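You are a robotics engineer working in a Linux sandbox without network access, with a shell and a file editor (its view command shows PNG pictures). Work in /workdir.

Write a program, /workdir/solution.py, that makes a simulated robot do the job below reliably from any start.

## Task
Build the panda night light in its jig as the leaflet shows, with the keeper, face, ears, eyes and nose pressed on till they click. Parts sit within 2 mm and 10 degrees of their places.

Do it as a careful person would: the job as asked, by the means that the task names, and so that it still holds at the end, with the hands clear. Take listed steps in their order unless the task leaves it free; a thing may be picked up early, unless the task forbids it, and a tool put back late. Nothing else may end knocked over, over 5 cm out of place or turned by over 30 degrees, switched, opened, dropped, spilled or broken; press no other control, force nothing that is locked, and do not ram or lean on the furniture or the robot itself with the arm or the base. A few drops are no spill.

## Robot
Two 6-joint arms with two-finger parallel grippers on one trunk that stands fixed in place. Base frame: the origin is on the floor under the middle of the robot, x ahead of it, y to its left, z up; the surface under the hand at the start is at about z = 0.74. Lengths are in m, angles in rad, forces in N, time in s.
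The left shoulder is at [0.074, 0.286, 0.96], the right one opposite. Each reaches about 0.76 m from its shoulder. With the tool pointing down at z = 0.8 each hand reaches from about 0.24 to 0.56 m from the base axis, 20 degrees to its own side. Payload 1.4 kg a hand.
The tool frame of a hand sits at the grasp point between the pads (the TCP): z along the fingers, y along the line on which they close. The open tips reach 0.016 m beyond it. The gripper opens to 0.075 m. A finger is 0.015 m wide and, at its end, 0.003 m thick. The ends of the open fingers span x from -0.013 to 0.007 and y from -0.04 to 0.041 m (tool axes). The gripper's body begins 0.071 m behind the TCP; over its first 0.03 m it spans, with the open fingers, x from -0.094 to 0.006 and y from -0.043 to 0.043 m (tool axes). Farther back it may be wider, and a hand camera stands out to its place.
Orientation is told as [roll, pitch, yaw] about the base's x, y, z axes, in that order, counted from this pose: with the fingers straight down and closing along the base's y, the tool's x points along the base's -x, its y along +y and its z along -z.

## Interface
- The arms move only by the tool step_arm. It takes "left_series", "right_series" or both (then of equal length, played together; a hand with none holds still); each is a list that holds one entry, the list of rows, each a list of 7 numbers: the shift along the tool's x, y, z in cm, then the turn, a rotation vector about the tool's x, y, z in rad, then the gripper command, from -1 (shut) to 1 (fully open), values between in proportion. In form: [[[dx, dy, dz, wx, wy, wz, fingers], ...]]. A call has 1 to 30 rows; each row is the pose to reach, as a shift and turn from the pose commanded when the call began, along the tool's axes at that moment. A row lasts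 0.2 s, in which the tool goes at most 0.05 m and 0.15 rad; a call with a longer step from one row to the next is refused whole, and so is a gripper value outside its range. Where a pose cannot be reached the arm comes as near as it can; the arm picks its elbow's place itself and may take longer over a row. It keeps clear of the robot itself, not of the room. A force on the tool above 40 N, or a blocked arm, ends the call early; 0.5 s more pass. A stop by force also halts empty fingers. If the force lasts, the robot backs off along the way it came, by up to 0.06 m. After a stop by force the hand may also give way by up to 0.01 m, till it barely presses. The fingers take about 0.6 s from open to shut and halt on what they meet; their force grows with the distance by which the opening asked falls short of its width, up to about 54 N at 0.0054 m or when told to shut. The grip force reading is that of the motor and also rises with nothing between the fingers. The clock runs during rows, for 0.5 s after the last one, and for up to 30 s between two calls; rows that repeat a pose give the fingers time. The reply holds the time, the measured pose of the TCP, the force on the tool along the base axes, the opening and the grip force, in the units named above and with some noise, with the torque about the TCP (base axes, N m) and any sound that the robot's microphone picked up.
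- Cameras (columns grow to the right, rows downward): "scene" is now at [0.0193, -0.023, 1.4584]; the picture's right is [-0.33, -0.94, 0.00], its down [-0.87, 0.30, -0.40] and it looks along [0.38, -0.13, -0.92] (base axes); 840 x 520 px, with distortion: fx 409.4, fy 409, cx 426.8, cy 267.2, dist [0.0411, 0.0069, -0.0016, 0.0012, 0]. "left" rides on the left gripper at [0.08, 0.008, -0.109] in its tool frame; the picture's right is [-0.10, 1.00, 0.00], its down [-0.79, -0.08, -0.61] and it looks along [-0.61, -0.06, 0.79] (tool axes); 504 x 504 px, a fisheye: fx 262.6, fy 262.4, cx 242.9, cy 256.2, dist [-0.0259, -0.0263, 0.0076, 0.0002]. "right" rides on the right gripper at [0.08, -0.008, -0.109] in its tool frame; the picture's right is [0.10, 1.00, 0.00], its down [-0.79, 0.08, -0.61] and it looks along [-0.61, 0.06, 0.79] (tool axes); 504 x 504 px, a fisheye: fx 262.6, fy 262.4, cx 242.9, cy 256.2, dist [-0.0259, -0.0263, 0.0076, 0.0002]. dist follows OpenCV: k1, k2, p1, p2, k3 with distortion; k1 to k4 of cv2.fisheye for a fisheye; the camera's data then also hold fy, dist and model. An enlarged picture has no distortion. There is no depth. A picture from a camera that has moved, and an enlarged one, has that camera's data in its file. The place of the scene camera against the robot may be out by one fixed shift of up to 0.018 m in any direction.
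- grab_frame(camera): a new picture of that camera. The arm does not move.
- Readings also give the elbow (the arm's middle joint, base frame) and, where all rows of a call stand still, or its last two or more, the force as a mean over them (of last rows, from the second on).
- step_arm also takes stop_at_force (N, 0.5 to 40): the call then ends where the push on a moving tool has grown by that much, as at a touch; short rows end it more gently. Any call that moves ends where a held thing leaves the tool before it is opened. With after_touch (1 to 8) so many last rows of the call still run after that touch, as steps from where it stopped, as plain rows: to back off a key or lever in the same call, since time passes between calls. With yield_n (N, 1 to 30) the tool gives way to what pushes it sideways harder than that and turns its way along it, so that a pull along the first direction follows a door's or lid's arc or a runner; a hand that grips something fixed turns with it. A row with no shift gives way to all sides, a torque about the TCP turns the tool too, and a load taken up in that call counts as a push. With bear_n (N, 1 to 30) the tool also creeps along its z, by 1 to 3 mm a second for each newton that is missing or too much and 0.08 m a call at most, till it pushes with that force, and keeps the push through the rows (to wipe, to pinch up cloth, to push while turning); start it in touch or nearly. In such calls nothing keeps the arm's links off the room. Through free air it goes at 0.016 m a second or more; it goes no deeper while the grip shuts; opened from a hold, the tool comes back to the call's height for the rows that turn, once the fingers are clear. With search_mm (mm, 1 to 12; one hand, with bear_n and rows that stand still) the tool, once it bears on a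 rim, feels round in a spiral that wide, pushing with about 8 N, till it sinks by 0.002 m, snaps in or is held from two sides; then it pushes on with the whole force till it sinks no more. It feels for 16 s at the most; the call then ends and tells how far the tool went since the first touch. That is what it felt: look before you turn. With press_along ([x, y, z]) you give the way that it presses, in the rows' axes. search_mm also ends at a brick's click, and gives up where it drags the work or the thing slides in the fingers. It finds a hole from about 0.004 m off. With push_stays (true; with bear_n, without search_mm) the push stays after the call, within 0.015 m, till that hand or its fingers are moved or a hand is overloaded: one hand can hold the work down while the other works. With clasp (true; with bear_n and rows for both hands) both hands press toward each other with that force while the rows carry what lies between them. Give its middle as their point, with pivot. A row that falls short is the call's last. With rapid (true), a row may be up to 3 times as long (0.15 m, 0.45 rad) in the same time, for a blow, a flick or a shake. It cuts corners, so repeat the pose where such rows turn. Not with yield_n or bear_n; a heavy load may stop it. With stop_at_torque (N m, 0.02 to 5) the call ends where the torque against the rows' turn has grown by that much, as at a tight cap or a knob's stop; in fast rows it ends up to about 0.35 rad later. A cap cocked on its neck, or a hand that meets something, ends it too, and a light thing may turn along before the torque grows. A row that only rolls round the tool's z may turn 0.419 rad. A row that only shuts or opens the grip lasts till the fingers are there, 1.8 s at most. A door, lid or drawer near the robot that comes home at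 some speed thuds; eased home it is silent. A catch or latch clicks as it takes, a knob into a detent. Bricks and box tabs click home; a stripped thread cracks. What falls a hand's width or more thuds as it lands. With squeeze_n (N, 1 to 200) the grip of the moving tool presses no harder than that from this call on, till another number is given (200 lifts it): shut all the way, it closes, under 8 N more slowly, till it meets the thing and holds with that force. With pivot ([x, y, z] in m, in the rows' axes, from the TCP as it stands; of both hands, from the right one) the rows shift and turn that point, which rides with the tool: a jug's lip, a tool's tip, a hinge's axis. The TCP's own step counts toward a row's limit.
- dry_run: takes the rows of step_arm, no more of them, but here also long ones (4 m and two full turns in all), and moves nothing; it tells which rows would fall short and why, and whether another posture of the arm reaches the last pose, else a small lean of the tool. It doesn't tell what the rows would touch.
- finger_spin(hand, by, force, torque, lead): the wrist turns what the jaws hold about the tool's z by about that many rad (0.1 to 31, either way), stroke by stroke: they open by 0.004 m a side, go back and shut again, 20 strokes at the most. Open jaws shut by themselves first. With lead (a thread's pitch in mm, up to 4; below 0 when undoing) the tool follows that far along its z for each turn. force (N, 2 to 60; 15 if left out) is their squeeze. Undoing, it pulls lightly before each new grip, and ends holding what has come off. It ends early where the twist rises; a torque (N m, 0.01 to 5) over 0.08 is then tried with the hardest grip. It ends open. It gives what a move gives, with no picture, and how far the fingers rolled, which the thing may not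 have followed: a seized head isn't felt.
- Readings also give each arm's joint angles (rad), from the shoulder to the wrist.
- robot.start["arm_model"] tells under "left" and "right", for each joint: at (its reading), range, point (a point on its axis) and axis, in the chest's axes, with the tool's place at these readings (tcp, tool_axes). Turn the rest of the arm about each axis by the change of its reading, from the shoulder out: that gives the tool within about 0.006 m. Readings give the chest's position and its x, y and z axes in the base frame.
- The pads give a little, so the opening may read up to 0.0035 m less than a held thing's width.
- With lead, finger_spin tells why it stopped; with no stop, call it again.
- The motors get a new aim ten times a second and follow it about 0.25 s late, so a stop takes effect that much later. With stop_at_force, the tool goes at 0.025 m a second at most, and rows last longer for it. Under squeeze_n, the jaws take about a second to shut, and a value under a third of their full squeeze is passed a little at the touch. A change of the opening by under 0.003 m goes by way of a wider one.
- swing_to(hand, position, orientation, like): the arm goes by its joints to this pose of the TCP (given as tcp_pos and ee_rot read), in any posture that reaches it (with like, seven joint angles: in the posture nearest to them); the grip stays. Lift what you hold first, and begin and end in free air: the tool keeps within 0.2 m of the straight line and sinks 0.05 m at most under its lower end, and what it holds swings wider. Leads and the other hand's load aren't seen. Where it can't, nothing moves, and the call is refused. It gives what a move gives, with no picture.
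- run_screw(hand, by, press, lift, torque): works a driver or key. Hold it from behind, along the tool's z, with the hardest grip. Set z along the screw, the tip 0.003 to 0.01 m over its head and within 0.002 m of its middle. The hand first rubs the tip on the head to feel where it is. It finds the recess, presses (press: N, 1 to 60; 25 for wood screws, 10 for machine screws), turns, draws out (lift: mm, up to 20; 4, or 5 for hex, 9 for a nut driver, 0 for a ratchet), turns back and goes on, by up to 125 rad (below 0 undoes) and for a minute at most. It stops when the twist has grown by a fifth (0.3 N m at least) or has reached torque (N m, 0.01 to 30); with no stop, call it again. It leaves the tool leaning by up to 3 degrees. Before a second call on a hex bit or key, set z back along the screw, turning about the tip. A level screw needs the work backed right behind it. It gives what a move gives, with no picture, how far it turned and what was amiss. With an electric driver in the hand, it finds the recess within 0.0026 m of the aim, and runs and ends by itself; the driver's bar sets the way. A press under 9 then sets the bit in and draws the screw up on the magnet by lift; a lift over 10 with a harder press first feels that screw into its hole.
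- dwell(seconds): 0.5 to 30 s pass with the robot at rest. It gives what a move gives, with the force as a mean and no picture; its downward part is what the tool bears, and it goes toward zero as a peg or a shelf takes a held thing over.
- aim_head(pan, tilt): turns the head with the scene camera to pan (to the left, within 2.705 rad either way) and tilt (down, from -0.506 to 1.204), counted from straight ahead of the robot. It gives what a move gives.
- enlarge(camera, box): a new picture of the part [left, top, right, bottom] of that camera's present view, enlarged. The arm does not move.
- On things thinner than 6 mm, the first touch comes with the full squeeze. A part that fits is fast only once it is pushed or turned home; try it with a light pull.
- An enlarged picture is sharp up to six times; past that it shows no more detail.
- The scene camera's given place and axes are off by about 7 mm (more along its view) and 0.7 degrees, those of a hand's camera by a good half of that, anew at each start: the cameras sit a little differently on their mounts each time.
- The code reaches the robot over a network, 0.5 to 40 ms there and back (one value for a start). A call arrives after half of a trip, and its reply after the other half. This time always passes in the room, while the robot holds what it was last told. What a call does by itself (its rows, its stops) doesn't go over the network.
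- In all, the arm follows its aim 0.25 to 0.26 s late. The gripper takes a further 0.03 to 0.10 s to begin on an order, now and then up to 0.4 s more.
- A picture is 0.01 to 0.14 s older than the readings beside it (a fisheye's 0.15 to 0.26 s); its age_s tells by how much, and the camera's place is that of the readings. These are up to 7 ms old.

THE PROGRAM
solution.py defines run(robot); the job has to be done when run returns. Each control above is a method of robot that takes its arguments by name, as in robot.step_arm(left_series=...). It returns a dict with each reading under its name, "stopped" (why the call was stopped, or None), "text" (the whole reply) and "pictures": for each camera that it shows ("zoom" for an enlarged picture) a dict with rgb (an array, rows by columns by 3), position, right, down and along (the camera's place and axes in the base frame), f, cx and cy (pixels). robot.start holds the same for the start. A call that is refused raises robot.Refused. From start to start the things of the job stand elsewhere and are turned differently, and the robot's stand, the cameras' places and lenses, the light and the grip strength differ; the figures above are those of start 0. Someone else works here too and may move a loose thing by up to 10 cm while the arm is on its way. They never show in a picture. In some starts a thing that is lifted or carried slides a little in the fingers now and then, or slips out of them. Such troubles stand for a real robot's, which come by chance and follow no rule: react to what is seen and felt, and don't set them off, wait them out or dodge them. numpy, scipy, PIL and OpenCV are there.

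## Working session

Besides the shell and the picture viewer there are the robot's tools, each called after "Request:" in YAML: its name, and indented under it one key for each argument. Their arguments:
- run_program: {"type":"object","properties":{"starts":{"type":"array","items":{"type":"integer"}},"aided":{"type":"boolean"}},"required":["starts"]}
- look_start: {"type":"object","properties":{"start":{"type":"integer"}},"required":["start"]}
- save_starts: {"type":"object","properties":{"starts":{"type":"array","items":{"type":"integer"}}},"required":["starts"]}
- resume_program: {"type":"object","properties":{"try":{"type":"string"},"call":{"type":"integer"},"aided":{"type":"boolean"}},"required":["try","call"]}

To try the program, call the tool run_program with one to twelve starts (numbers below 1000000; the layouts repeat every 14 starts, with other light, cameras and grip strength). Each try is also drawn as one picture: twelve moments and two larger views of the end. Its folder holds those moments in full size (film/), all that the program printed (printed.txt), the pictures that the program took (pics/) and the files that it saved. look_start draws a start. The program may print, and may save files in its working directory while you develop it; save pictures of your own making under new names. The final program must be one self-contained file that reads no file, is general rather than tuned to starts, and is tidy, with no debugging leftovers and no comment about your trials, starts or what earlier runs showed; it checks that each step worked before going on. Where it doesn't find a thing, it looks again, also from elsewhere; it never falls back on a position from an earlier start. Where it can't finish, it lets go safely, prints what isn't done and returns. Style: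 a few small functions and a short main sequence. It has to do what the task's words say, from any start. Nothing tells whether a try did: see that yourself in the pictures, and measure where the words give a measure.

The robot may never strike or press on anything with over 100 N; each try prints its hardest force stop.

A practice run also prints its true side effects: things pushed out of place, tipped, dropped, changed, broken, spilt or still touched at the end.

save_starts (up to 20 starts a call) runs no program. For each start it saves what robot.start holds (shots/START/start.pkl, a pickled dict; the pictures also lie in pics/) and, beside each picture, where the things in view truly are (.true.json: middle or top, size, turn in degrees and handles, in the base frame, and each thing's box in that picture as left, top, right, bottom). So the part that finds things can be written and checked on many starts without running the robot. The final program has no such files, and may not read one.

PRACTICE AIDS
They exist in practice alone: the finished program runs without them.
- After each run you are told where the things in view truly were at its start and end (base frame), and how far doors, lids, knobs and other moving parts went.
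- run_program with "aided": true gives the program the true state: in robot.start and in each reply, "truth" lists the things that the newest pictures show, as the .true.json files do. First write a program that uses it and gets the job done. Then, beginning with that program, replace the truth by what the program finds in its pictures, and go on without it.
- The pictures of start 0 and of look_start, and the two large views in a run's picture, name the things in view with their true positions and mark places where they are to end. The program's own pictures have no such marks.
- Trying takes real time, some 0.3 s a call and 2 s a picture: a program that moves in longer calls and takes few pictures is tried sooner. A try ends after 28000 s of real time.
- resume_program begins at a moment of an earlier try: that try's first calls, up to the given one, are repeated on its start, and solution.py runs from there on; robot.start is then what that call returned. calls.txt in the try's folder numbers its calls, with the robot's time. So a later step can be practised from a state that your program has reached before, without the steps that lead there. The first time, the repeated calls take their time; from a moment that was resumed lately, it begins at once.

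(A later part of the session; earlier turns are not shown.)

```bash
cd /workdir; cat src/a_geo.py src/b_shape.py src/c_view.py
```

```text
"""Builds the panda night light: finds each part by camera, picks it up, turns it upright and seats it."""
from collections import namedtuple
from contextlib import suppress

import cv2
import numpy as np
from numpy.linalg import inv, norm
from scipy.ndimage import gaussian_filter1d
from scipy.spatial import ConvexHull
from scipy.spatial.transform import Rotation

MM = 0.001
DEG = np.pi / 180
X, Y, Z = np.eye(3)
DOWN = np.diag([-1.0, 1.0, -1.0])


class Trouble(Exception):
    """A step did not work out; it may be tried again."""


class Stopped(Trouble):
    """An arm was stopped by what it met."""


# ---------------------------------------------------------------- poses

def unit(v):
    return v / norm(v, axis=-1, keepdims=True)


def rot(v):
    return Rotation.from_rotvec(v).as_matrix()


def rotvec(R):
    return Rotation.from_matrix(R).as_rotvec()


def pose(p=(0, 0, 0), R=np.eye(3)):
    """4 x 4 poses from places and rotations, one or many."""
    p, R = np.asarray(p, float), np.asarray(R, float)
    T = np.zeros(np.broadcast_shapes(p.shape[:-1], R.shape[:-2]) + (4, 4))
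    T[..., :3, :3], T[..., :3, 3], T[..., 3, 3] = R, p, 1
    return T


def spot(x, y, z):
    return pose(np.array([x, y, z]) * MM)


def turn(axis, angles):
    return pose(R=rot(np.multiply.outer(angles, axis)))


def carry(T, p):
    """Points moved by a pose."""
    shift = T[..., :3, 3]
    return p @ np.swapaxes(T[..., :3, :3], -1, -2) + (shift[..., None, :] if np.ndim(p) > 1 else shift)


def diff(A, B):
    """The shift and the turn that lead from pose B to pose A."""
    return np.r_[A[:3, 3] - B[:3, 3], rotvec(A[:3, :3] @ B[:3, :3].T)]


def nudge(T, d):
    return pose(T[:3, 3] + d[:3], rot(d[3:]) @ T[:3, :3])


def angle(a, b, axis):
    """The turn about the axis that leads from a to b."""
    along = (a * axis).sum(-1) * (b * axis).sum(-1)
    return np.arctan2((np.cross(a, b) * axis).sum(-1), (a * b).sum(-1) - along)


def grid(*ranges):
    return np.stack(np.meshgrid(*ranges, indexing="ij"), -1).reshape(-1, len(ranges))


def span(half, step):
    return np.arange(-int(half / step), int(half / step) + 1) * step


# ---------------------------------------------------------------- shapes (sizes in mm)

def oval(a, b, z, x=0, y=0, power=2.0, n=48):
    t = (np.arange(n) + 0.5) * 2 * np.pi / n
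    r = (abs(np.cos(t)) ** power + abs(np.sin(t)) ** power) ** (-1 / power)
    return np.c_[x + a * r * np.cos(t), y + b * r * np.sin(t), np.full(n, z)] * MM


def disc(r, z, x=0, y=0):
    return oval(r, r, z, x, y)


def rect(a, b, z, x=0, y=0):
    return (np.array([[a, b, 0], [-a, b, 0], [-a, -b, 0], [a, -b, 0]]) + [x, y, z]) * MM


def block(a, b, low, high, x=0, y=0):
    return np.r_[rect(a, b, low, x, y), rect(a, b, high, x, y)]


def lathe(*profile, x=0, y=0):
    return np.vstack([disc(r, z, x, y) for r, z in profile])


def egg(a, b, *profile):
    return np.vstack([oval(a - inset, b - inset, z, power=2.36, n=72) for inset, z in profile])


class Shape:
    """Convex solids and flat marks on them, with points sampled along all their edges."""

    def __init__(self, solids, marks=(), step=0.5 * MM, creases=True):
        self.corners, self.planes, edges = np.vstack(solids), [], []
        for points in solids:
            hull = ConvexHull(points)
            n = hull.equations[:, :3]
            self.planes.append(np.unique(hull.equations.round(7), axis=0))
            edges += [[points[ends[k - 1]], points[ends[k - 2]], n[f], n[g]]
                      for f, ends in enumerate(hull.simplices) for k, g in enumerate(hull.neighbors[f])
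                      if g > f and n[f] @ n[g] < 0.99999]
        for mark in marks:
            n = unit(np.cross(mark[1] - mark[0], mark[2] - mark[1]))
            edges += [[p, q, n, n] for p, q in zip(mark, np.roll(mark, 1, 0))]
        p, q, n1, n2 = np.array(edges).transpose(1, 0, 2)
        count = np.ceil(norm(q - p, axis=1) / step).astype(int)
        i = np.repeat(np.arange(len(p)), count)
        self.piece, self.n1, self.n2 = (q - p)[i] / count[i, None], n1[i], n2[i]
        self.points = p[i] + self.piece * np.concatenate([np.arange(k) + 0.5 for k in count])[:, None]
        bend = (self.n1 * self.n2).sum(1)
        self.marked = bend > 0.999999
        self.sharp = self.marked | (bend < 0.3) & creases
        self.buried = np.any([(self.points @ h[:, :3].T + h[:, 3]).max(1) < -0.05 * MM for h in self.planes], 0)
        self.middle = (self.corners.min(0) + self.corners.max(0)) / 2
        self.radius = norm(self.corners - self.middle, axis=1).max()

    def hides(self, eye, points):
        """Which of the points lie behind the solids, seen from the eye."""
        hidden = np.zeros(len(points), bool)
        points = points + unit(eye - points) * 0.6 * MM
        for h in self.planes:
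            a, b = points @ h[:, :3].T + h[:, 3], h[:, :3] @ eye + h[:, 3]
            t = a / (a - b + 1e-15)
            hidden |= np.where(a > 0, np.where(b > 0, 9, t), 0).max(1) < np.where((b > 0) & (a <= 0), t, 1).min(1)
        return hidden

    def outline(self, eye):
        """The edge points that show from the eye."""
        front1, front2 = (((eye - self.points) * n).sum(1) > 0 for n in (self.n1, self.n2))
        i = np.flatnonzero((front1 != front2) | self.sharp & front1)
        return i[self.marked[i] | ~(self.buried[i] | self.hides(eye, self.points[i]))]


def button(r, h, inset, bevel, rings=()):
    body, peg = lathe((r, 0), (r, h - bevel), (r - inset, h)), lathe((2.6, 0), (2.6, -5.2), (1.8, -6))
    return Shape([body, peg], [disc(ring, h) for ring in rings])


def fingers(gap, sections):
    """Both fingers, from sections (z, front x, back x, thickness); each stretch is one solid."""
    rings = [[[front, 0, z], [front, thick, z], [back, 0, z]] for z, front, back, thick in sections]
    solids = [np.vstack(rings[:5])] + [np.vstack(pair) for pair in zip(rings[4:], rings[5:])]
    return Shape([(s * MM + Y * gap / 2) * [1, side, 1] for s in solids for side in (1, -1)], creases=False)


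FINGER = [(16, 4, -5, 2.3), (15, 5.4, -6.5, 2.4), (13, 5.7, -8.3, 2.8), (0, 6.5, -19, 4.7), (-12, 6.5, -27, 6.4),
          (-62, 7, -90, 25)]
BOTH = (1, -1)
SHELL_SOLIDS = [egg(30.1, 38.1, (2, 0), (0, 2), (0, 14.5))] + [
    np.r_[lathe((8, 7.6), (8, 14.4), x=33.3, y=34.5 * s), lathe((6, 7.6), (6, 14.4), x=19, y=23 * s)] for s in BOTH]
SHELL_MARKS = ([egg(27.15, 35.3, (0, 14.5))] + [disc(3.06, 14.4, 33.3, 34.5 * s) for s in BOTH]
               + [rect(3.38, 0.95, 2.8, y=6.35 * s) for s in BOTH])
SHELL = Shape(SHELL_SOLIDS, SHELL_MARKS)
JIG = Shape(SHELL_SOLIDS + [block(42, 52, -19.8, 0)] + [block(6, 17, 0, 6.2, x=36.4 * s) for s in BOTH]
            + [block(15, 6, 0, 6.2, y=44.35 * s) for s in BOTH], SHELL_MARKS, step=MM)
HOLDERS = Shape([block(11.4, 31.5, -20, -2.4, 10, 115), block(12, 75, -20, -13, -57, -135)], step=4 * MM)
LEAFLET = Shape([carry(turn(Y, 30 * DEG), block(1, 210, 0, 308, x=1))], step=4 * MM, creases=False)
BLADE = Shape([np.r_[block(5, 2.9, 0, 8.1), rect(4.3, 2.2, 8.8)], block(3.15, 0.75, -18.3, 0)])
KEEPER = Shape([block(8.4, 13, 0, 11.8)], [rect(5.4, 9.95, 0)[::-1]])
CIRCUIT = Shape([egg(21.9, 30, (0, 0), (0, 1.56)), lathe((6.56, 1.56), (6.56, 10.2), (5.4, 11.4))],
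                [disc(2.5, 1.56, y=22 * s) for s in BOTH])
FACE = Shape([egg(30, 38, (0, 0), (0, 11.15), (1.3, 14.24), (3.33, 15.93))],
             [disc(2.8, 15.93, 5.05, 14.9 * s) for s in BOTH] + [disc(2.8, 15.93, -10.9)]
             + [disc(3.6, 16, -9.9, 23 * s) for s in BOTH], step=MM)
EAR = button(11, 11, 1.9, 2.3)
EYE = button(8, 7.9, 1.63, 2.1, rings=(3.48, 1.58))
NOSE = button(6, 7.9, 1.83, 1.8)


class Kind:
    """A kind of part: its looks, the ways it can lie and be held, and how it goes in (mm, degrees, N)."""

    def __init__(self, name, shape, paint, area, sides, band, spins, rests, entry, push):
        self.name, self.shape, self.paint, self.area = name, shape, paint, area
        self.entry, self.push, self.foot = entry * MM, push, band[0] * MM
        self.round = spins > 2
        self.spins = turn(Z, np.arange(spins) * 2 * np.pi / spins)
        self.rests = pose(R=rot(np.array(rests) * DEG))
        grasps, widths, holds = [], [], []
        pitch, x, z = grid(span(179, 7.5) * DEG, np.array([-4, -1, 2]) * MM, np.array([8, 10.5, 13, 15]) * MM).T
        for azimuth, width, half in sides:
            middle = spot(0, 0, np.mean(band)) @ turn(Z, azimuth * DEG)
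            G = middle @ turn(Y, pitch) @ pose(R=DOWN) @ pose(-np.c_[x, 0 * x, z])
            patch = grid(np.linspace(-half, half, 5), [0], np.linspace(-0.5, 0.5, 12) * np.ptp(band))
            px, _, pz = np.moveaxis(carry(inv(G) @ middle, patch * MM), -1, 0) / MM
            hold = ((pz < 15.5) & (px < 5) & (px > np.interp(pz, (0, 13, 16), (-19, -8, -5)))).mean(1)
            grasps, widths, holds = [*grasps, *G], [*widths, *[width * MM] * len(G)], [*holds, *hold / hold.max()]
        firm = np.array(holds) > 0.45
        self.grasps, self.widths, self.holds = (np.array(a)[firm] for a in (grasps, widths, holds))

    def lies(self):
        """Orientations to try on a picture: each rest, level or leaning, turned all round."""
        if self.round:
            tilts = turn(Y, np.array([25, 45, 65, 90, 125]) * DEG)
            return [np.eye(4), turn(Y, np.pi), *(turn(Z, a * DEG) @ R for R in tilts for a in range(0, 360, 30))]
        leans = [np.eye(4), *(turn(axis, 23 * DEG) for axis in (X, -X, Y, -Y))]
        return [turn(Z, a * DEG) @ lean @ R for R in self.rests for lean in leans for a in range(0, 360, 20)]


def button_kind(name, shape, paint, area, r, side, push):
    lean = np.degrees(np.arctan2(6, r - 1.8))
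    rests = [(0, 0, 0), (0, lean, 0), (0, 90, 0), (0, 180, 0)]
    return Kind(name, shape, paint, area, [(0, 2 * r, 0)], (0, side), 24, rests, entry=6, push=push)


BLADES = Kind("blade", BLADE, "gold", 120, [(0, 5.8, 5), (90, 10, 3)], (0, 8), 2,
              [(0, 0, 0), (97, 0, 0), (0, 90, 0)], entry=18.3, push=3)
KEEPERS = Kind("keeper", KEEPER, "orange", 520, [(0, 26, 8), (90, 16.8, 12)], (0, 11.8), 2,
               [(0, 0, 0), (0, 90, 0), (90, 0, 0), (180, 0, 0)], entry=8.8, push=20)
CIRCUITS = Kind("circuit board", CIRCUIT, "green", 2000, [(a, 13.1, 0) for a in range(0, 180, 15)], (1.56, 10.2), 2,
                [(0, 0, 0)], entry=5, push=3)
FACES = Kind("face", FACE, "white", 4000, [(90, 60, 3), (270, 60, 3)], (0, 11.2), 1, [(0, 0, 0)], entry=5, push=20)
EARS = button_kind("ear", EAR, "black", 420, 11, 8.7, push=20)
EYES = button_kind("eye", EYE, "black", 240, 8, 5.8, push=20)
NOSES = button_kind("nose", NOSE, "pink", 160, 6, 6.1, push=20)

# The leaflet's steps, with each part's place in the jig's frame: x toward the ears, origin under the shell.
FACE_SEAT = spot(0, 0, 14.5)
STEPS = [(BLADES, spot(0, 6.35, 2.8)), (BLADES, spot(0, -6.35, 2.8)), (KEEPERS, spot(0, 0, 2.8)),
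         (CIRCUITS, spot(0, 0, 15.5)), (FACES, FACE_SEAT),
         (EARS, spot(33.3, 34.5, 14.4)), (EARS, spot(33.3, -34.5, 14.4)),
         (EYES, spot(5.05, 14.9, 30.4)), (EYES, spot(5.05, -14.9, 30.4)), (NOSES, spot(-10.9, 0, 30.4))]


# ---------------------------------------------------------------- pictures

def camera_pose(picture):
    axes = np.c_[picture["right"], picture["down"], picture["along"]]
    return pose(picture["position"], Rotation.from_matrix(axes).as_matrix())


def project(picture, points):
    """Pixels of points given in the camera's frame."""
    xy, k = points[..., :2] / np.maximum(points[..., 2:], 1e-6), picture.get("dist")
    if picture.get("model") == "fisheye":
        r = norm(points[..., :2], axis=-1, keepdims=True) + 1e-12
        t = np.arctan2(r, points[..., 2:])
        xy = points[..., :2] / r * t * np.polyval([*k[::-1], 1], t * t)
    elif k is not None:
        xy = xy * np.polyval([k[1], k[0], 1], (xy ** 2).sum(-1, keepdims=True))
    return xy * [picture["f"], picture.get("fy", picture["f"])] + [picture["cx"], picture["cy"]]


PAINTS = {"white": (0.04, 0.04), "mat": (-0.22, 0.08), "wood": (0.31, 0.44), "orange": (0.6, 0.8),
          "pink": (0.42, -0.02), "green": (-0.7, 0.5), "gold": (0.25, 0.9)}


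def painted(rgb, paint):
    """Which colours are nearest to a paint, going by the log ratios of red to green and green to blue."""
    hue = -np.diff(np.log(rgb + 10), axis=-1)
    nearest = np.argmin([norm(hue - p, axis=-1) for p in PAINTS.values()], 0)
    dark = rgb.max(-1) < 68
    if paint in ("black", "white"):
        return (nearest == 0) & (dark == (paint == "black"))
    return nearest == list(PAINTS).index(paint)


def sample(image, pixels):
    maps = np.float32(pixels).reshape(len(pixels), -1, 2)
    parts = [cv2.remap(image, maps[i:i + 30000], None, cv2.INTER_LINEAR, borderMode=cv2.BORDER_REPLICATE)
             for i in range(0, len(maps), 30000)]
    return np.concatenate(parts).reshape(pixels.shape[:-1] + image.shape[2:])


class View:
    """A picture with its camera's pose; fits shapes to the edges in it."""

    def __init__(self, picture, camera, covers=()):
        self.picture, self.camera, self.covers = picture, camera, list(covers)
        self.image, self.fields = picture["rgb"].astype(np.float32), {}

    def pixels(self, points):
        return project(self.picture, carry(inv(self.camera), points))

    def scale(self, T):
        return self.picture["f"] / norm(T[:3, 3] - self.camera[:3, 3])

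    def shows(self, points, covers=()):
        u = self.pixels(points)
        seen = ((u > 3) & (u < np.array(self.image.shape[1::-1]) - 4)).all(1)
        for shape, T in [*self.covers, *covers]:
            seen[seen] = ~shape.hides(carry(inv(T), self.camera[:3, 3]), carry(inv(T), points[seen]))
        return seen

    def edges(self, shape, T, covers=()):
        """Points, pixels, normals and lengths of the pieces of edge that should show."""
        i = shape.outline(carry(inv(T), self.camera[:3, 3]))
        i = i[self.shows(carry(T, shape.points[i]), covers)]
        points = carry(T, shape.points[i])
        u = self.pixels(points)
        along = self.pixels(points + shape.piece[i] @ T[:3, :3].T) - u
        length = norm(along, axis=1) + 1e-9
        return points, u, along[:, ::-1] * [1, -1] / length[:, None], length

    def field(self, blur):
        """The direction of the edges at each pixel, as a doubled angle."""
        blur = max(1, round(blur / 2))
        if blur not in self.fields:
            smooth = cv2.GaussianBlur(np.log(self.image + 20), (0, 0), blur)
            g = cv2.Sobel(smooth, -1, 1, 0) + 1j * cv2.Sobel(smooth, -1, 0, 1)
            z = (g * g).sum(2) / ((abs(g) ** 2).sum(2) + (0.25 / blur) ** 2)
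            self.fields[blur] = cv2.GaussianBlur(np.float32(np.dstack([z.real, z.imag])), (0, 0), blur)
        return self.fields[blur]

    def sweep(self, shape, T, shifts, blur, covers=(), paint=None):
        """How well the shape fits at best when moved by one of the shifts, and its pose then."""
        points, _, n, length = self.edges(shape, T, covers)
        if len(points) < 10:
            return 0, T
        i = np.searchsorted(np.cumsum(length), np.linspace(0, length.sum(), 122)[1:-1])
        found = sample(self.field(blur * self.scale(T)), self.pixels(points[i] + shifts[:, None]))
        scores = (found * np.c_[n[i, 0] ** 2 - n[i, 1] ** 2, 2 * n[i, 0] * n[i, 1]]).sum(2).mean(1)
        if paint:
            scores *= self.tint(paint, points[i[::4]] + shifts[:, None])
        return scores.max(), pose(shifts[scores.argmax()]) @ T

    def around(self, T, across, deep, step):
        """Shifts across the line of sight to a pose, and along it."""
        ray = unit(T[:3, 3] - self.camera[:3, 3])
        right = unit(np.cross(self.camera[:3, 1], ray))
        steps = grid(span(across, step), span(across, step), span(deep, 4 * step))
        return steps @ np.array([right, np.cross(ray, right), ray])

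    def seek(self, u, n, reach):
        """The offset along n of the best edge near each pixel, and its weight."""
        k = span(reach * 1.5 + 4, 1)
        lines = u[:, None] + k[:, None] * n[:, None]
        profile = sum(sample(self.image, lines + j * n[:, None, ::-1] * [1, -1]) for j in (-1.5, 0, 1.5)) / 3
        slope = norm(gaussian_filter1d(profile, 1, axis=1, order=1), axis=2)
        contrast = (slope / (gaussian_filter1d(profile.mean(2), 2, axis=1) + 20))[:, 1:-1]
        a, b, c = slope[:, :-2], slope[:, 1:-1], slope[:, 2:]
        merit = ((b > a) & (b >= c)) * np.sqrt(contrast) * np.exp(-0.5 * (k[1:-1] / reach) ** 2)
        best = np.arange(len(u)), merit.argmax(1)
        offset = k[1:-1][best[1]] + np.clip(0.5 * (a - c)[best] / ((a - 2 * b + c)[best] - 1e-9), -1, 1)
        return offset, (merit[best] > 0) * contrast[best] ** 2 / (contrast[best] ** 2 + 0.04 ** 2)

    def fit(self, shape, T, spread, prior=None, covers=(), reaches=(2, 1.4, 1, 0.7, 0.5, 0.35, 0.25, 0.25)):
        """The share of the edges found, and the pose that lays the shape on them."""
        prior, trust = T if prior is None else prior, np.diag(1 / np.square([*spread, 0.15 * MM / shape.radius]))
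        for reach in reaches:
            points, u, n, length = self.edges(shape, T, covers)
            if len(points) < 10:
                return 0, T
            slack = max(reach * MM * self.scale(T), 1.5) / 3
            offset, weight = self.seek(u, n, 3 * slack)
            moves = [*np.eye(3)] + [np.cross(axis, points - T[:3, 3]) for axis in np.eye(3)]
            moves.append(points - points.mean(0))  # the shape's size is not known exactly either
            J = np.array([((self.pixels(points + m * 1e-5) - u) * n).sum(1) * 1e5 for m in moves]).T
            step = np.zeros(7)
            for _ in range(4):
                w = weight * np.minimum(length, 6) / 12 / (slack + (offset - J @ step) ** 2 / slack) ** 2
                step = np.linalg.solve(J.T * w @ J + trust, J.T * w @ offset + trust @ [*diff(prior, T), 0])
            T = nudge(T, step[:6])
        return np.average(weight * (abs(offset - J @ step) < 1.2), weights=length), T

    def tint(self, paint, outlines):
        """How well the picture has a paint just inside outlines, from 0 to 1."""
        if paint not in self.fields:
            self.fields[paint] = np.float32(painted(cv2.GaussianBlur(self.image, (0, 0), 0.7), paint))
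        inside = 0.8 * outlines + 0.2 * outlines.mean(-2, keepdims=True)
        return np.minimum(sample(self.fields[paint], self.pixels(inside)).mean(-1) / 0.6, 1)


def spread(shift, lift, tilt, spin):
    """How far a pose may be off: in mm sideways and in height, in degrees of tilt and about the vertical."""
    return np.array([shift * MM, shift * MM, lift * MM, tilt * DEG, tilt * DEG, spin * DEG])


def enlarge(robot, name, lens, point, radius):
    """An enlarged picture of the room round a point, which is given in the camera's frame."""
    size = np.array(lens["rgb"].shape[1::-1])
    half = np.clip(radius / norm(point) * lens["f"] / size[1], 1 / 12, 0.49) * size
    middle = np.clip(project(lens, point), half, size - half)
    box = [int(v) for v in (*(middle - half), *(middle + half))]
    return robot.enlarge(camera=name, box=box)["pictures"]["zoom"]
```

```bash
cd /workdir; cat src/d_arm.py src/e_bench.py
```

```text
# ---------------------------------------------------------------- arms

STIFFNESS = np.array([80, 80, 90, 20, 10, 10])              # N m / rad
DRAG = np.array([0.007, 0.026, 0.016, 0.012, 0.010, 0.010])  # rad by which a sliding joint trails its aim
SLIDE = np.array([0.01, 0.03, 0.025, 0.03, 0.02, 0.02])    # rad that a joint needs to slide evenly
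STROKE = 0.02


def way_in(T):
    """The way a hand comes down on a part: as steeply as its fingers' plane allows."""
    closing = T[..., :3, 1]
    return unit(closing * closing[..., 2:] - Z)


def lifted(T, height):
    return pose(-way_in(T) * height) @ T


class Chain:
    """An arm's kinematics as the robot reads them."""

    def __init__(self, start, side):
        model, real = start["arm_model"][side], [0, 1, 3, 4, 5, 6]
        chest = pose(start["chest position"], Rotation.from_matrix(np.transpose(start["chest axes"])).as_matrix())
        self.at, self.range, point, axis = (np.array(model[key])[real] for key in ("at", "range", "point", "axis"))
        self.point, self.axis = carry(chest, point), unit(axis) @ chest[:3, :3].T
        self.tool = chest @ pose(model["tcp"], Rotation.from_matrix(np.transpose(model["tool_axes"])).as_matrix())

    def forward(self, q):
        """The tool's pose and its Jacobian."""
        T, points, axes = np.eye(4), [], []
        for point, axis, R in zip(self.point, self.axis, rot(self.axis * (q - self.at)[:, None])):
            points.append(carry(T, point))
            axes.append(T[:3, :3] @ axis)
            T = T @ pose(point - R @ point, R)
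        T = T @ self.tool
        return T, np.c_[np.cross(axes, T[:3, 3] - points), axes].T

    def inverse(self, T):
        """Joint angles for tool poses, and how far they stay from the arm's limits."""
        p, a, n = self.point, self.axis, self.axis[1]
        wrist = p[5] + a[5] * ((p[4] - p[5]) @ a[5])
        moved = np.reshape(T, (-1, 4, 4)) @ inv(self.tool)
        reach = carry(moved, wrist) - p[0]
        swing = angle(np.cross(n, Z), reach, a[0])
        back = rot(-swing[:, None] * a[0])
        reach, R = np.einsum("nij,nj->ni", back, reach) + p[0], back @ moved[:, :3, :3]
        pointing = R @ a[5]
        hinge = unit(np.cross(n, pointing)) * np.sign(np.cross(n, a[5]) @ a[4])
        pitch = angle(a[4], hinge, n)
        pitched = rot(pitch[:, None] * n)
        yaw, roll = angle(pitched @ a[5], pointing, hinge), angle(hinge, R @ a[4], pointing)
        upper, fore, aim = (v @ (np.cross(n, Z) - 1j * Z)
                            for v in (p[2] - p[1], p[3] - p[2], reach + pitched @ (p[3] - wrist) - p[1]))
        bend = np.arccos(np.clip((abs(aim) ** 2 - abs(upper) ** 2 - abs(fore) ** 2) / abs(2 * upper * fore), -1, 1))
        elbow = np.maximum(bend, 0.3) - np.angle(fore / upper)
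        shoulder = np.angle(aim / (upper + fore * np.exp(1j * elbow)))
        middle, half = self.range.mean(1), np.ptp(self.range, axis=1) / 2
        q = (self.at + np.c_[swing, shoulder, elbow, pitch - shoulder - elbow, yaw, roll] - middle + np.pi) \
            % (2 * np.pi) - np.pi
        room = np.minimum((half - abs(q)).min(1), (bend - 0.3) / 2)
        return (np.clip(q, -half, half) + middle).reshape(np.shape(T)[:-2] + (6,)), room.reshape(np.shape(T)[:-2])


class Arm:
    """One arm with its camera; it learns how far its hand truly is from where it is read."""

    def __init__(self, robot, side):
        self.robot, self.side, self.chain = robot, side, Chain(robot.start, side)
        self.lens = robot.start["pictures"][side]
        self.clicks = 0
        self.note(robot.start)
        self.mount = self.told_mount = inv(self.chain.forward(self.q)[0]) @ camera_pose(self.lens)
        self.error = np.zeros(15)
        self.doubt = np.diag(np.square([0.015] * 3 + [0.04] * 3 + [12 * MM] * 3 + [MM] * 3 + [0.007] * 3))
        self.drag, self.stroke, self.strokes = np.array([DRAG, DRAG]), None, 0
        self.aim, self.opening = self.q, 0.075

    def note(self, reply):
        R = Rotation.from_euler("xyz", reply[self.side + "_ee_rot"]).as_matrix() @ DOWN
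        self.q = self.chain.inverse(pose(reply[self.side + "_tcp_pos"], R))[0]
        self.reply, self.gap = reply, reply[self.side + "_finger_gap"]
        self.clicks += "snap" in reply["text"] or "click" in reply["text"]
        TRACE(self)

    def tool(self, q=None, error=None):
        """The hand's true pose at joint readings."""
        q, e = self.q if q is None else q, self.error if error is None else error
        return pose(e[6:9]) @ self.chain.forward(q + e[:6])[0] @ pose(e[9:12], rot(e[12:]))

    def joints(self, T):
        e = self.error
        q, room = self.chain.inverse(pose(-e[6:9]) @ T @ inv(pose(e[9:12], rot(e[12:]))))
        return q - e[:6], room

    def learn(self, seen, true):
        """Kalman step: a thing that stands at the pose `true` was just seen at the pose `seen`."""
        held = inv(self.tool()) @ seen
        H = np.array([diff(self.tool(error=self.error + e) @ held, seen) for e in np.eye(15) * 1e-5]).T * 1e5
        gain = self.doubt @ H.T @ inv(H @ self.doubt @ H.T + np.diag(spread(0.7, 0.7, 0.2, 0.2) ** 2))
        self.error, self.doubt = self.error + gain @ diff(true, seen), self.doubt - gain @ H @ self.doubt

    def look(self, point, radius):
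        picture = enlarge(self.robot, self.side, self.lens, carry(inv(self.tool() @ self.mount), point), radius)
        before = self.tool()
        self.q = self.chain.inverse(camera_pose(picture) @ inv(self.told_mount))[0]
        say('    crept', mm(diff(self.tool(), before)))
        return View(picture, self.tool() @ self.mount, [(fingers(self.gap, FINGER), self.tool())])

    def swing(self, q):
        """Goes to joint angles in one move; afterwards the arm's aim is known for sure."""
        T = self.chain.forward(q)[0]
        turned = Rotation.from_matrix(T[:3, :3] @ DOWN).as_euler("xyz")
        self.note(self.robot.swing_to(hand=self.side, position=T[:3, 3].tolist(), orientation=turned.tolist()))
        self.aim = q

    def play(self, aims, pace=0.04, **options):
        """Sends joint angles, one set for each row, with more rows where the tool would go faster than `pace`."""
        aims = np.clip(aims, self.chain.range[:, 0] + 0.015, self.chain.range[:, 1] - 0.015)
        aims = [row for start, end in zip([self.aim, *aims], aims) for row in self.ramp(start, end, pace)]
        grip = float(np.clip(self.opening / 0.0375 - 1, -1, 1))
        for i in range(0, len(aims), 30):
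            back = inv(self.chain.forward(self.aim)[0])
            steps = [back @ self.chain.forward(q)[0] for q in aims[i:i + 30]]
            rows = [[*(T[:3, 3] * 100).tolist(), *rotvec(T[:3, :3]).tolist(), grip] for T in steps]
            self.note(self.robot.step_arm(**{self.side + "_series": [rows]}, **options))
            self.aim, why = aims[i:i + 30][-1], self.reply["stopped"]
            if why:
                self.aim = self.q
                raise Stopped(f"the {self.side} arm met something")
            if "out of reach" in self.reply["text"]:
                self.swing(self.aim)

    def ramp(self, start, end, pace):
        speed = np.max([abs(self.chain.forward(q)[1] @ (end - start)) for q in (start, (start + end) / 2, end)], 0)
        rows = int(max(norm(speed[:3]) / pace, norm(speed[3:]) / 0.12)) + 1
        return np.linspace(start, end, rows + 1)[1:]

    def grip(self, opening, **options):
        self.opening = opening
        self.play([self.aim] * (3 if opening else 5), **options)

    def prepare(self, T):
        """Lays out a straight way down to a pose on which every joint slides, so that friction repeats."""
        J = self.chain.forward(self.joints(T)[0])[1]
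        straight, tilt = np.linalg.solve(J, np.array([[*way_in(T) * STROKE, 0, 0, 0], [0, 0, 0, *J[3:, 1]]]).T).T
        stroke = max((straight + tilt * a for a in span(0.07, 0.01)),
                     key=lambda s: min(1.2, *abs(s / SLIDE)[1:4]) - 4 * norm(J[3:] @ s))
        early = np.where(stroke < 0, -1, 1) * np.maximum(SLIDE - abs(stroke), 0)
        left = np.linspace(1, 0, 11)[:, None] ** 1.7
        self.stroke, self.strokes = -stroke * left - early * np.maximum(2 * left - 1, 0), 0

    def lead(self, down=True):
        """How far each joint's aim must run ahead of it on the stroke."""
        forward = (self.stroke[0] < 0) == down
        return np.where(forward, self.drag[0], -self.drag[1])

    def descend(self, T, free=True, beyond=0):
        """Comes down the stroke to a pose and slowly on beyond it; returns what is left to go.
        In free air, the joints' drag is learnt from that."""
        q = self.joints(T)[0]
        top, way = q + self.stroke[0] + self.lead(down=False), list(q + self.stroke[1:])
        for depth in np.linspace(0, 1, 1 + int(beyond / MM * 1.2)) ** 1.4 * beyond:
            way.append(self.joints(lifted(T, -depth))[0])
        self.play([top, top, top, *(way + self.lead())], 0.02)
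        T = lifted(T, -beyond)
        if free:
            self.strokes += 1
            for way, sign in enumerate((1, -1)):
                self.drag[way] += sign * (sign * self.stroke[0] < 0) * (q - self.q) / min(self.strokes, 2.5)
            self.drag = np.clip(self.drag, DRAG - 0.03, DRAG + 0.03)
        say('    down', mm(diff(T, self.tool())), ((q - self.q) * 1e3).round())
        return diff(T, self.tool())

    def hover(self, T, within):
        """Comes down to a pose in free air till it is met."""
        return any(norm(self.descend(T)[:3]) < within and self.strokes > 1 for _ in range(4))

    def slide(self, T, pace=0.005):
        """Goes straight to a near pose."""
        step = self.joints(T)[0] - self.q
        lead = np.clip(3 * step, -DRAG, DRAG)
        self.play([self.q + lead + step * k for k in np.linspace(0, 1, int(norm(diff(T, self.tool())[:3]) / pace) + 2)])

    def rise(self, height):
        self.slide(lifted(self.tool(), height))

    def press(self, *forces):
        """Bears down on what the hand touches, harder and harder till it clicks; the joints' springs give the force."""
        for force in forces:
            if self.clicks:
                return
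            bend = self.chain.forward(self.q)[1][2] * -force / STIFFNESS
            with suppress(Stopped):
                self.play([self.q + bend + np.clip(bend, -DRAG, DRAG)] * 2, 0.008)
            say('  press', force, self.tool()[:3, 3] / MM, self.reply[self.side + '_contact_force'])


# ---------------------------------------------------------------- the bench

# Upright prisms in the jig's frame (mm): middle x and y, half sizes, corner radius, top, turn.
TABLE, MAT = -32, -20
FITTINGS = [(-35, 0, 100, 220, 8, MAT, 0), (0, 0, 42, 52, 0, 0, 0), (0, 0, 28, 36, 26, 2.8, 0),
            (0, 0, 42.4, 17, 0, 2.8, 0), (10, 115, 11.4, 31.5, 0, -1.4, 0), (-70, 130, 22, 18, 0, -12, 0),
            (-57, -135, 12, 75, 0, -12, 0), (-112, -80, 14, 45, 0, -12, 0),
            *((36.4 * s, 0, 6, 17, 0, 6.2, 0) for s in BOTH), *((0, 44.35 * s, 15, 6, 0, 6.2, 0) for s in BOTH),
            *((33.3, 34.5 * s, 8, 8, 8, 14.4, 0) for s in BOTH), *((0, 22 * s, 4, 4, 4, 15.5, 0) for s in BOTH),
            *((0, 22 * s, 2, 2, 2, 21, 0) for s in BOTH), *((25.5 * s, 0, 2, 3, 0, 19, 0) for s in BOTH),
            *((0, 33.5 * s, 3, 2, 0, 19, 0) for s in BOTH),
            *((x, y, 1.5, 4.5, 1.5, 14.5, np.arctan2(y / 36.7 ** 2, x / 28.6 ** 2))
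              for x, y, _ in oval(28.6, 36.7, 0, power=2.36, n=24) / MM)]
NEIGHBOURS = [(0, 650, 135, 400, 0, -18, 0), (0, 670, 135, 400, 0, 62, 0),
              (-20, -675, 130, 400, 0, -10, 0), (-20, -730, 130, 400, 0, 20, 0)]


def beside(prism, points):
    """How far points lie outside a prism's ground plan."""
    x, y, a, b, r, _, yaw = prism
    p = (points[..., 0] - x + 1j * (points[..., 1] - y)) * np.exp(-1j * yaw)
    u, v = abs(p.real) - a + r, abs(p.imag) - b + r
    return np.hypot(np.maximum(u, 0), np.maximum(v, 0)) + np.minimum(np.maximum(u, v), 0) - r


def brush(size):
    return cv2.getStructuringElement(cv2.MORPH_ELLIPSE, (size, size))


def hand_balls():
    """Balls that fill the hand (mm): middle, radius, and which finger carries each."""
    balls = []
    for z in (14.8, 12.5, 9.5, 6, 1, -5, -12, -21, -32, -44, -56):
        front, back, thick = (np.interp(-z, [-f[0] for f in FINGER], [f[i] for f in FINGER]) for i in (1, 2, 3))
        for x, r in ((front - thick / 2, thick / 2), ((front + back) / 2, thick / 2.5), (back + 1, thick / 4)):
            balls += [(x, r * s, z, r + 0.03 * (15 - z), s) for s in BOTH]
    balls += [(x, y, -79, 19, 0) for x in (-81, -55, -30, -7) for y in (-30, 0, 30)]
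    balls += [(-44, 0, -112, 42, 0), (-44, 0, -145, 45, 0), (-44, 0, -205, 92, 0), (86, 0, -118, 29, 0),
              (50, 0, -115, 18, 0), (20, 0, -112, 18, 0)]
    return np.array(balls)


BALLS = hand_balls()


def hand_at(T, gap):
    return carry(T, BALLS[:, :3] * MM + np.multiply.outer(np.multiply.outer(gap, BALLS[:, 4]), Y) / 2)


class Bench:
    """What stands where: the jig with its board, the leaflet, the robot's own plate and the parts."""

    def __init__(self, jig, leaflet):
        self.jig, self.leaflet, self.built, self.loose = jig, leaflet, [], []
        L = inv(jig) @ leaflet
        yaw = rotvec(L[:3, :3])[2]
        self.backdrop = [(*carry(L, X * (0.1 + h * 0.58))[:2] / MM, 100, 210, 0, TABLE + h / MM + 20, yaw)
                         for h in np.arange(0, 0.26, 0.02)]
        self.place_plate(np.zeros(3))

    def place_plate(self, shift):
        x, y, top = carry(inv(self.jig), np.array([0.06, 0, 0.87]) + shift) / MM
        self.plate = (x, y, 100, 440, 0, top, -rotvec(self.jig[:3, :3])[2])

    def prism(self, kind, T):
        corners = carry(inv(self.jig) @ T, kind.shape.corners) / MM
        (x, y), (a, b), yaw = cv2.minAreaRect(np.float32(corners[:, :2]))
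        boxy = kind in (BLADES, KEEPERS)
        return x, y, a / 2, b / 2, 0 if boxy else min(a, b) * 0.45, corners[:, 2].max(), yaw * DEG

    def solid(self):
        return FITTINGS + [self.prism(kind, T) for kind, T in self.built]

    def ground(self, points):
        """The height of what lies under points."""
        local = carry(inv(self.jig), np.reshape(points, (-1, 3))) / MM
        tops = [np.where(beside(p, local) < 0, p[5], TABLE) for p in self.solid()]
        return self.jig[2, 3] + np.max(tops, 0) * MM

    def dropped(self, shape, T):
        """The pose lowered or raised till the shape touches the ground; in a holder, its peg sinks in."""
        sunk = T[2, 2] > 0.95 and self.ground(T[:3, 3]) > self.jig[2, 3] + (MAT + 3) * MM
        points = carry(T, shape.points[(shape.points[:, 2] > -0.1 * MM) | (not sunk)][::5])
        return pose(Z * (self.ground(points) - points[:, 2]).max()) @ T

    def clearance(self, points, radii, skip=None, most=20):
        """How far (mm) each set of balls stays from everything but the loose part at `skip`.
        Loose parts are not known so surely, so they count as touched at worst."""
        points = carry(inv(self.jig), points.reshape(-1, 3)).reshape(points.shape) / MM
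        room = np.minimum(points[..., 2] - TABLE - radii, most)
        radii, low = np.broadcast_to(radii, room.shape), points[..., 2] - radii
        loose = self.loose
        if skip is not None:
            loose = [p for p in loose if beside(p, carry(inv(self.jig), skip) / MM) > 3]
        for prism in self.solid() + NEIGHBOURS + self.backdrop + loose + [self.plate]:
            reach = np.hypot(*prism[2:4]) + most
            near = (low < prism[5] + most) & (abs(points[..., 1] - prism[1]) < reach + radii)
            out, up = beside(prism, points[near]), points[near][:, 2] - prism[5]
            apart = np.where((out > 0) & (up > 0), np.hypot(out, up), np.maximum(out, up))
            room[near] = np.minimum(room[near], np.maximum(apart - radii[near], -0.7 if prism in loose else -np.inf))
        return room.min(-1)

    def covers(self):
        return [(JIG, self.jig), (HOLDERS, self.jig), (LEAFLET, self.leaflet)] + [(kind.shape, T) for kind, T in self.built]

    def blobs(self, view):
        """Patches of the parts' paints on and round the board, as (paint, place, area in mm2)."""
        xs, ys = np.arange(-178, 190.), np.arange(-380, 340.)
        points = carry(self.jig, grid(xs, ys, [MAT + 5]) * MM)
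        u = view.pixels(points).reshape(len(xs), len(ys), 2)
        inside = ((u > 0) & (u < view.image.shape[1::-1])).all(-1)
        plan, found = sample(cv2.GaussianBlur(view.image, (0, 0), 0.7), u), []
        covers = self.covers()[2:]
        for paint, crack, thin in (("black", 5, 7), ("pink", 1, 3), ("orange", 3, 7), ("gold", 5, 3), ("green", 7, 9)):
            raw = painted(plan, paint) & inside
            mask = cv2.morphologyEx(np.uint8(raw), cv2.MORPH_CLOSE, brush(crack))
            for contour in cv2.findContours(mask, cv2.RETR_LIST, cv2.CHAIN_APPROX_NONE)[0]:
                if cv2.contourArea(contour) < 300:
                    cv2.drawContours(mask, [cv2.convexHull(contour)], 0, 1, -1)
            mask = cv2.morphologyEx(mask, cv2.MORPH_OPEN, brush(thin))
            _, labels, stats, middles = cv2.connectedComponentsWithStats(mask)
            solid = np.bincount(labels.ravel(), raw.ravel()) / stats[:, 4] > (0.6 if paint == "black" else 0.3)
            for area, (j, i) in zip(stats[1:, 4][solid[1:]], middles[1:][solid[1:]]):
                point = carry(self.jig, np.array([xs[0] + i, ys[0] + j, MAT + 5]) * MM)
                ours = min(beside(p, np.array([xs[0] + i, ys[0] + j])) for p in NEIGHBOURS) > -8
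                if ours and 8 < area < (3000 if paint == "green" else 900) and view.shows(point[None], covers)[0]:
                    ray = view.camera[:3, 3] - point
                    line = point + np.arange(45, -12, -1)[:, None] * MM * ray / ray[2]
                    found.append((paint, line[np.argmax(line[:, 2] < self.ground(line) + 7 * MM)], area))
        return found

    def identify(self, view, kind, point, across):
        """The best pose of a part that lies near a point, and how well it matches."""
        shape, covers, tries = kind.shape, self.covers(), []
        blur = max(shape.radius / 12, 1.5 / view.scale(pose(point)))
        ray = (point - view.camera[:3, 3]) / (point - view.camera[:3, 3])[2]
        shifts = grid(span(across, blur * 0.9), span(across, blur * 0.9), [0])
        for R in kind.lies():
            T = pose(point - carry(R, shape.middle)) @ R
            T = pose(ray * (self.dropped(shape, T) - T)[2, 3]) @ T
            tries.append(view.sweep(shape, T, shifts, blur, covers[1:2], kind.paint))
        fits = [self.refine(view, kind, T, covers) for _, T in sorted(tries, key=lambda t: -t[0])[:10]]
        return max(fits, key=lambda f: f[0])

    def refine(self, view, kind, T, covers):
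        """Fits a part that rests on the ground: how well it matches, and its pose."""
        T = view.fit(kind.shape, T, spread(5, 7, 12, 12), covers=covers, reaches=(3, 2, 1.4, 1, 0.7))[1]
        level = abs(T[2, 2]) > np.cos(14 * DEG)
        if level:
            T = nudge(T, np.r_[0, 0, 0, np.cross(T[:3, 2], Z * np.sign(T[2, 2]))])
        rest = self.dropped(kind.shape, T)
        ray = T[:3, 3] - view.camera[:3, 3]
        height = (rest - T)[2, 3]
        prior = pose(ray / ray[2] * height) @ T if abs(height) < 4 * MM else T
        share, T = view.fit(kind.shape, T, spread(3, 1.5, 0.3 if level else 6, 6), prior, covers, reaches=(0.7, 0.5, 0.35, 0.25))
        if share == 0:
            return 0, T
        points, _, _, length = view.edges(kind.shape, T, covers)
        seen = length.sum() / view.scale(T) / (2 * np.pi * kind.shape.radius)
        return share * view.tint(kind.paint, points) * min(seen, 1.5) ** 0.3 - 0.1 * (abs(height) > 4 * MM), T
```

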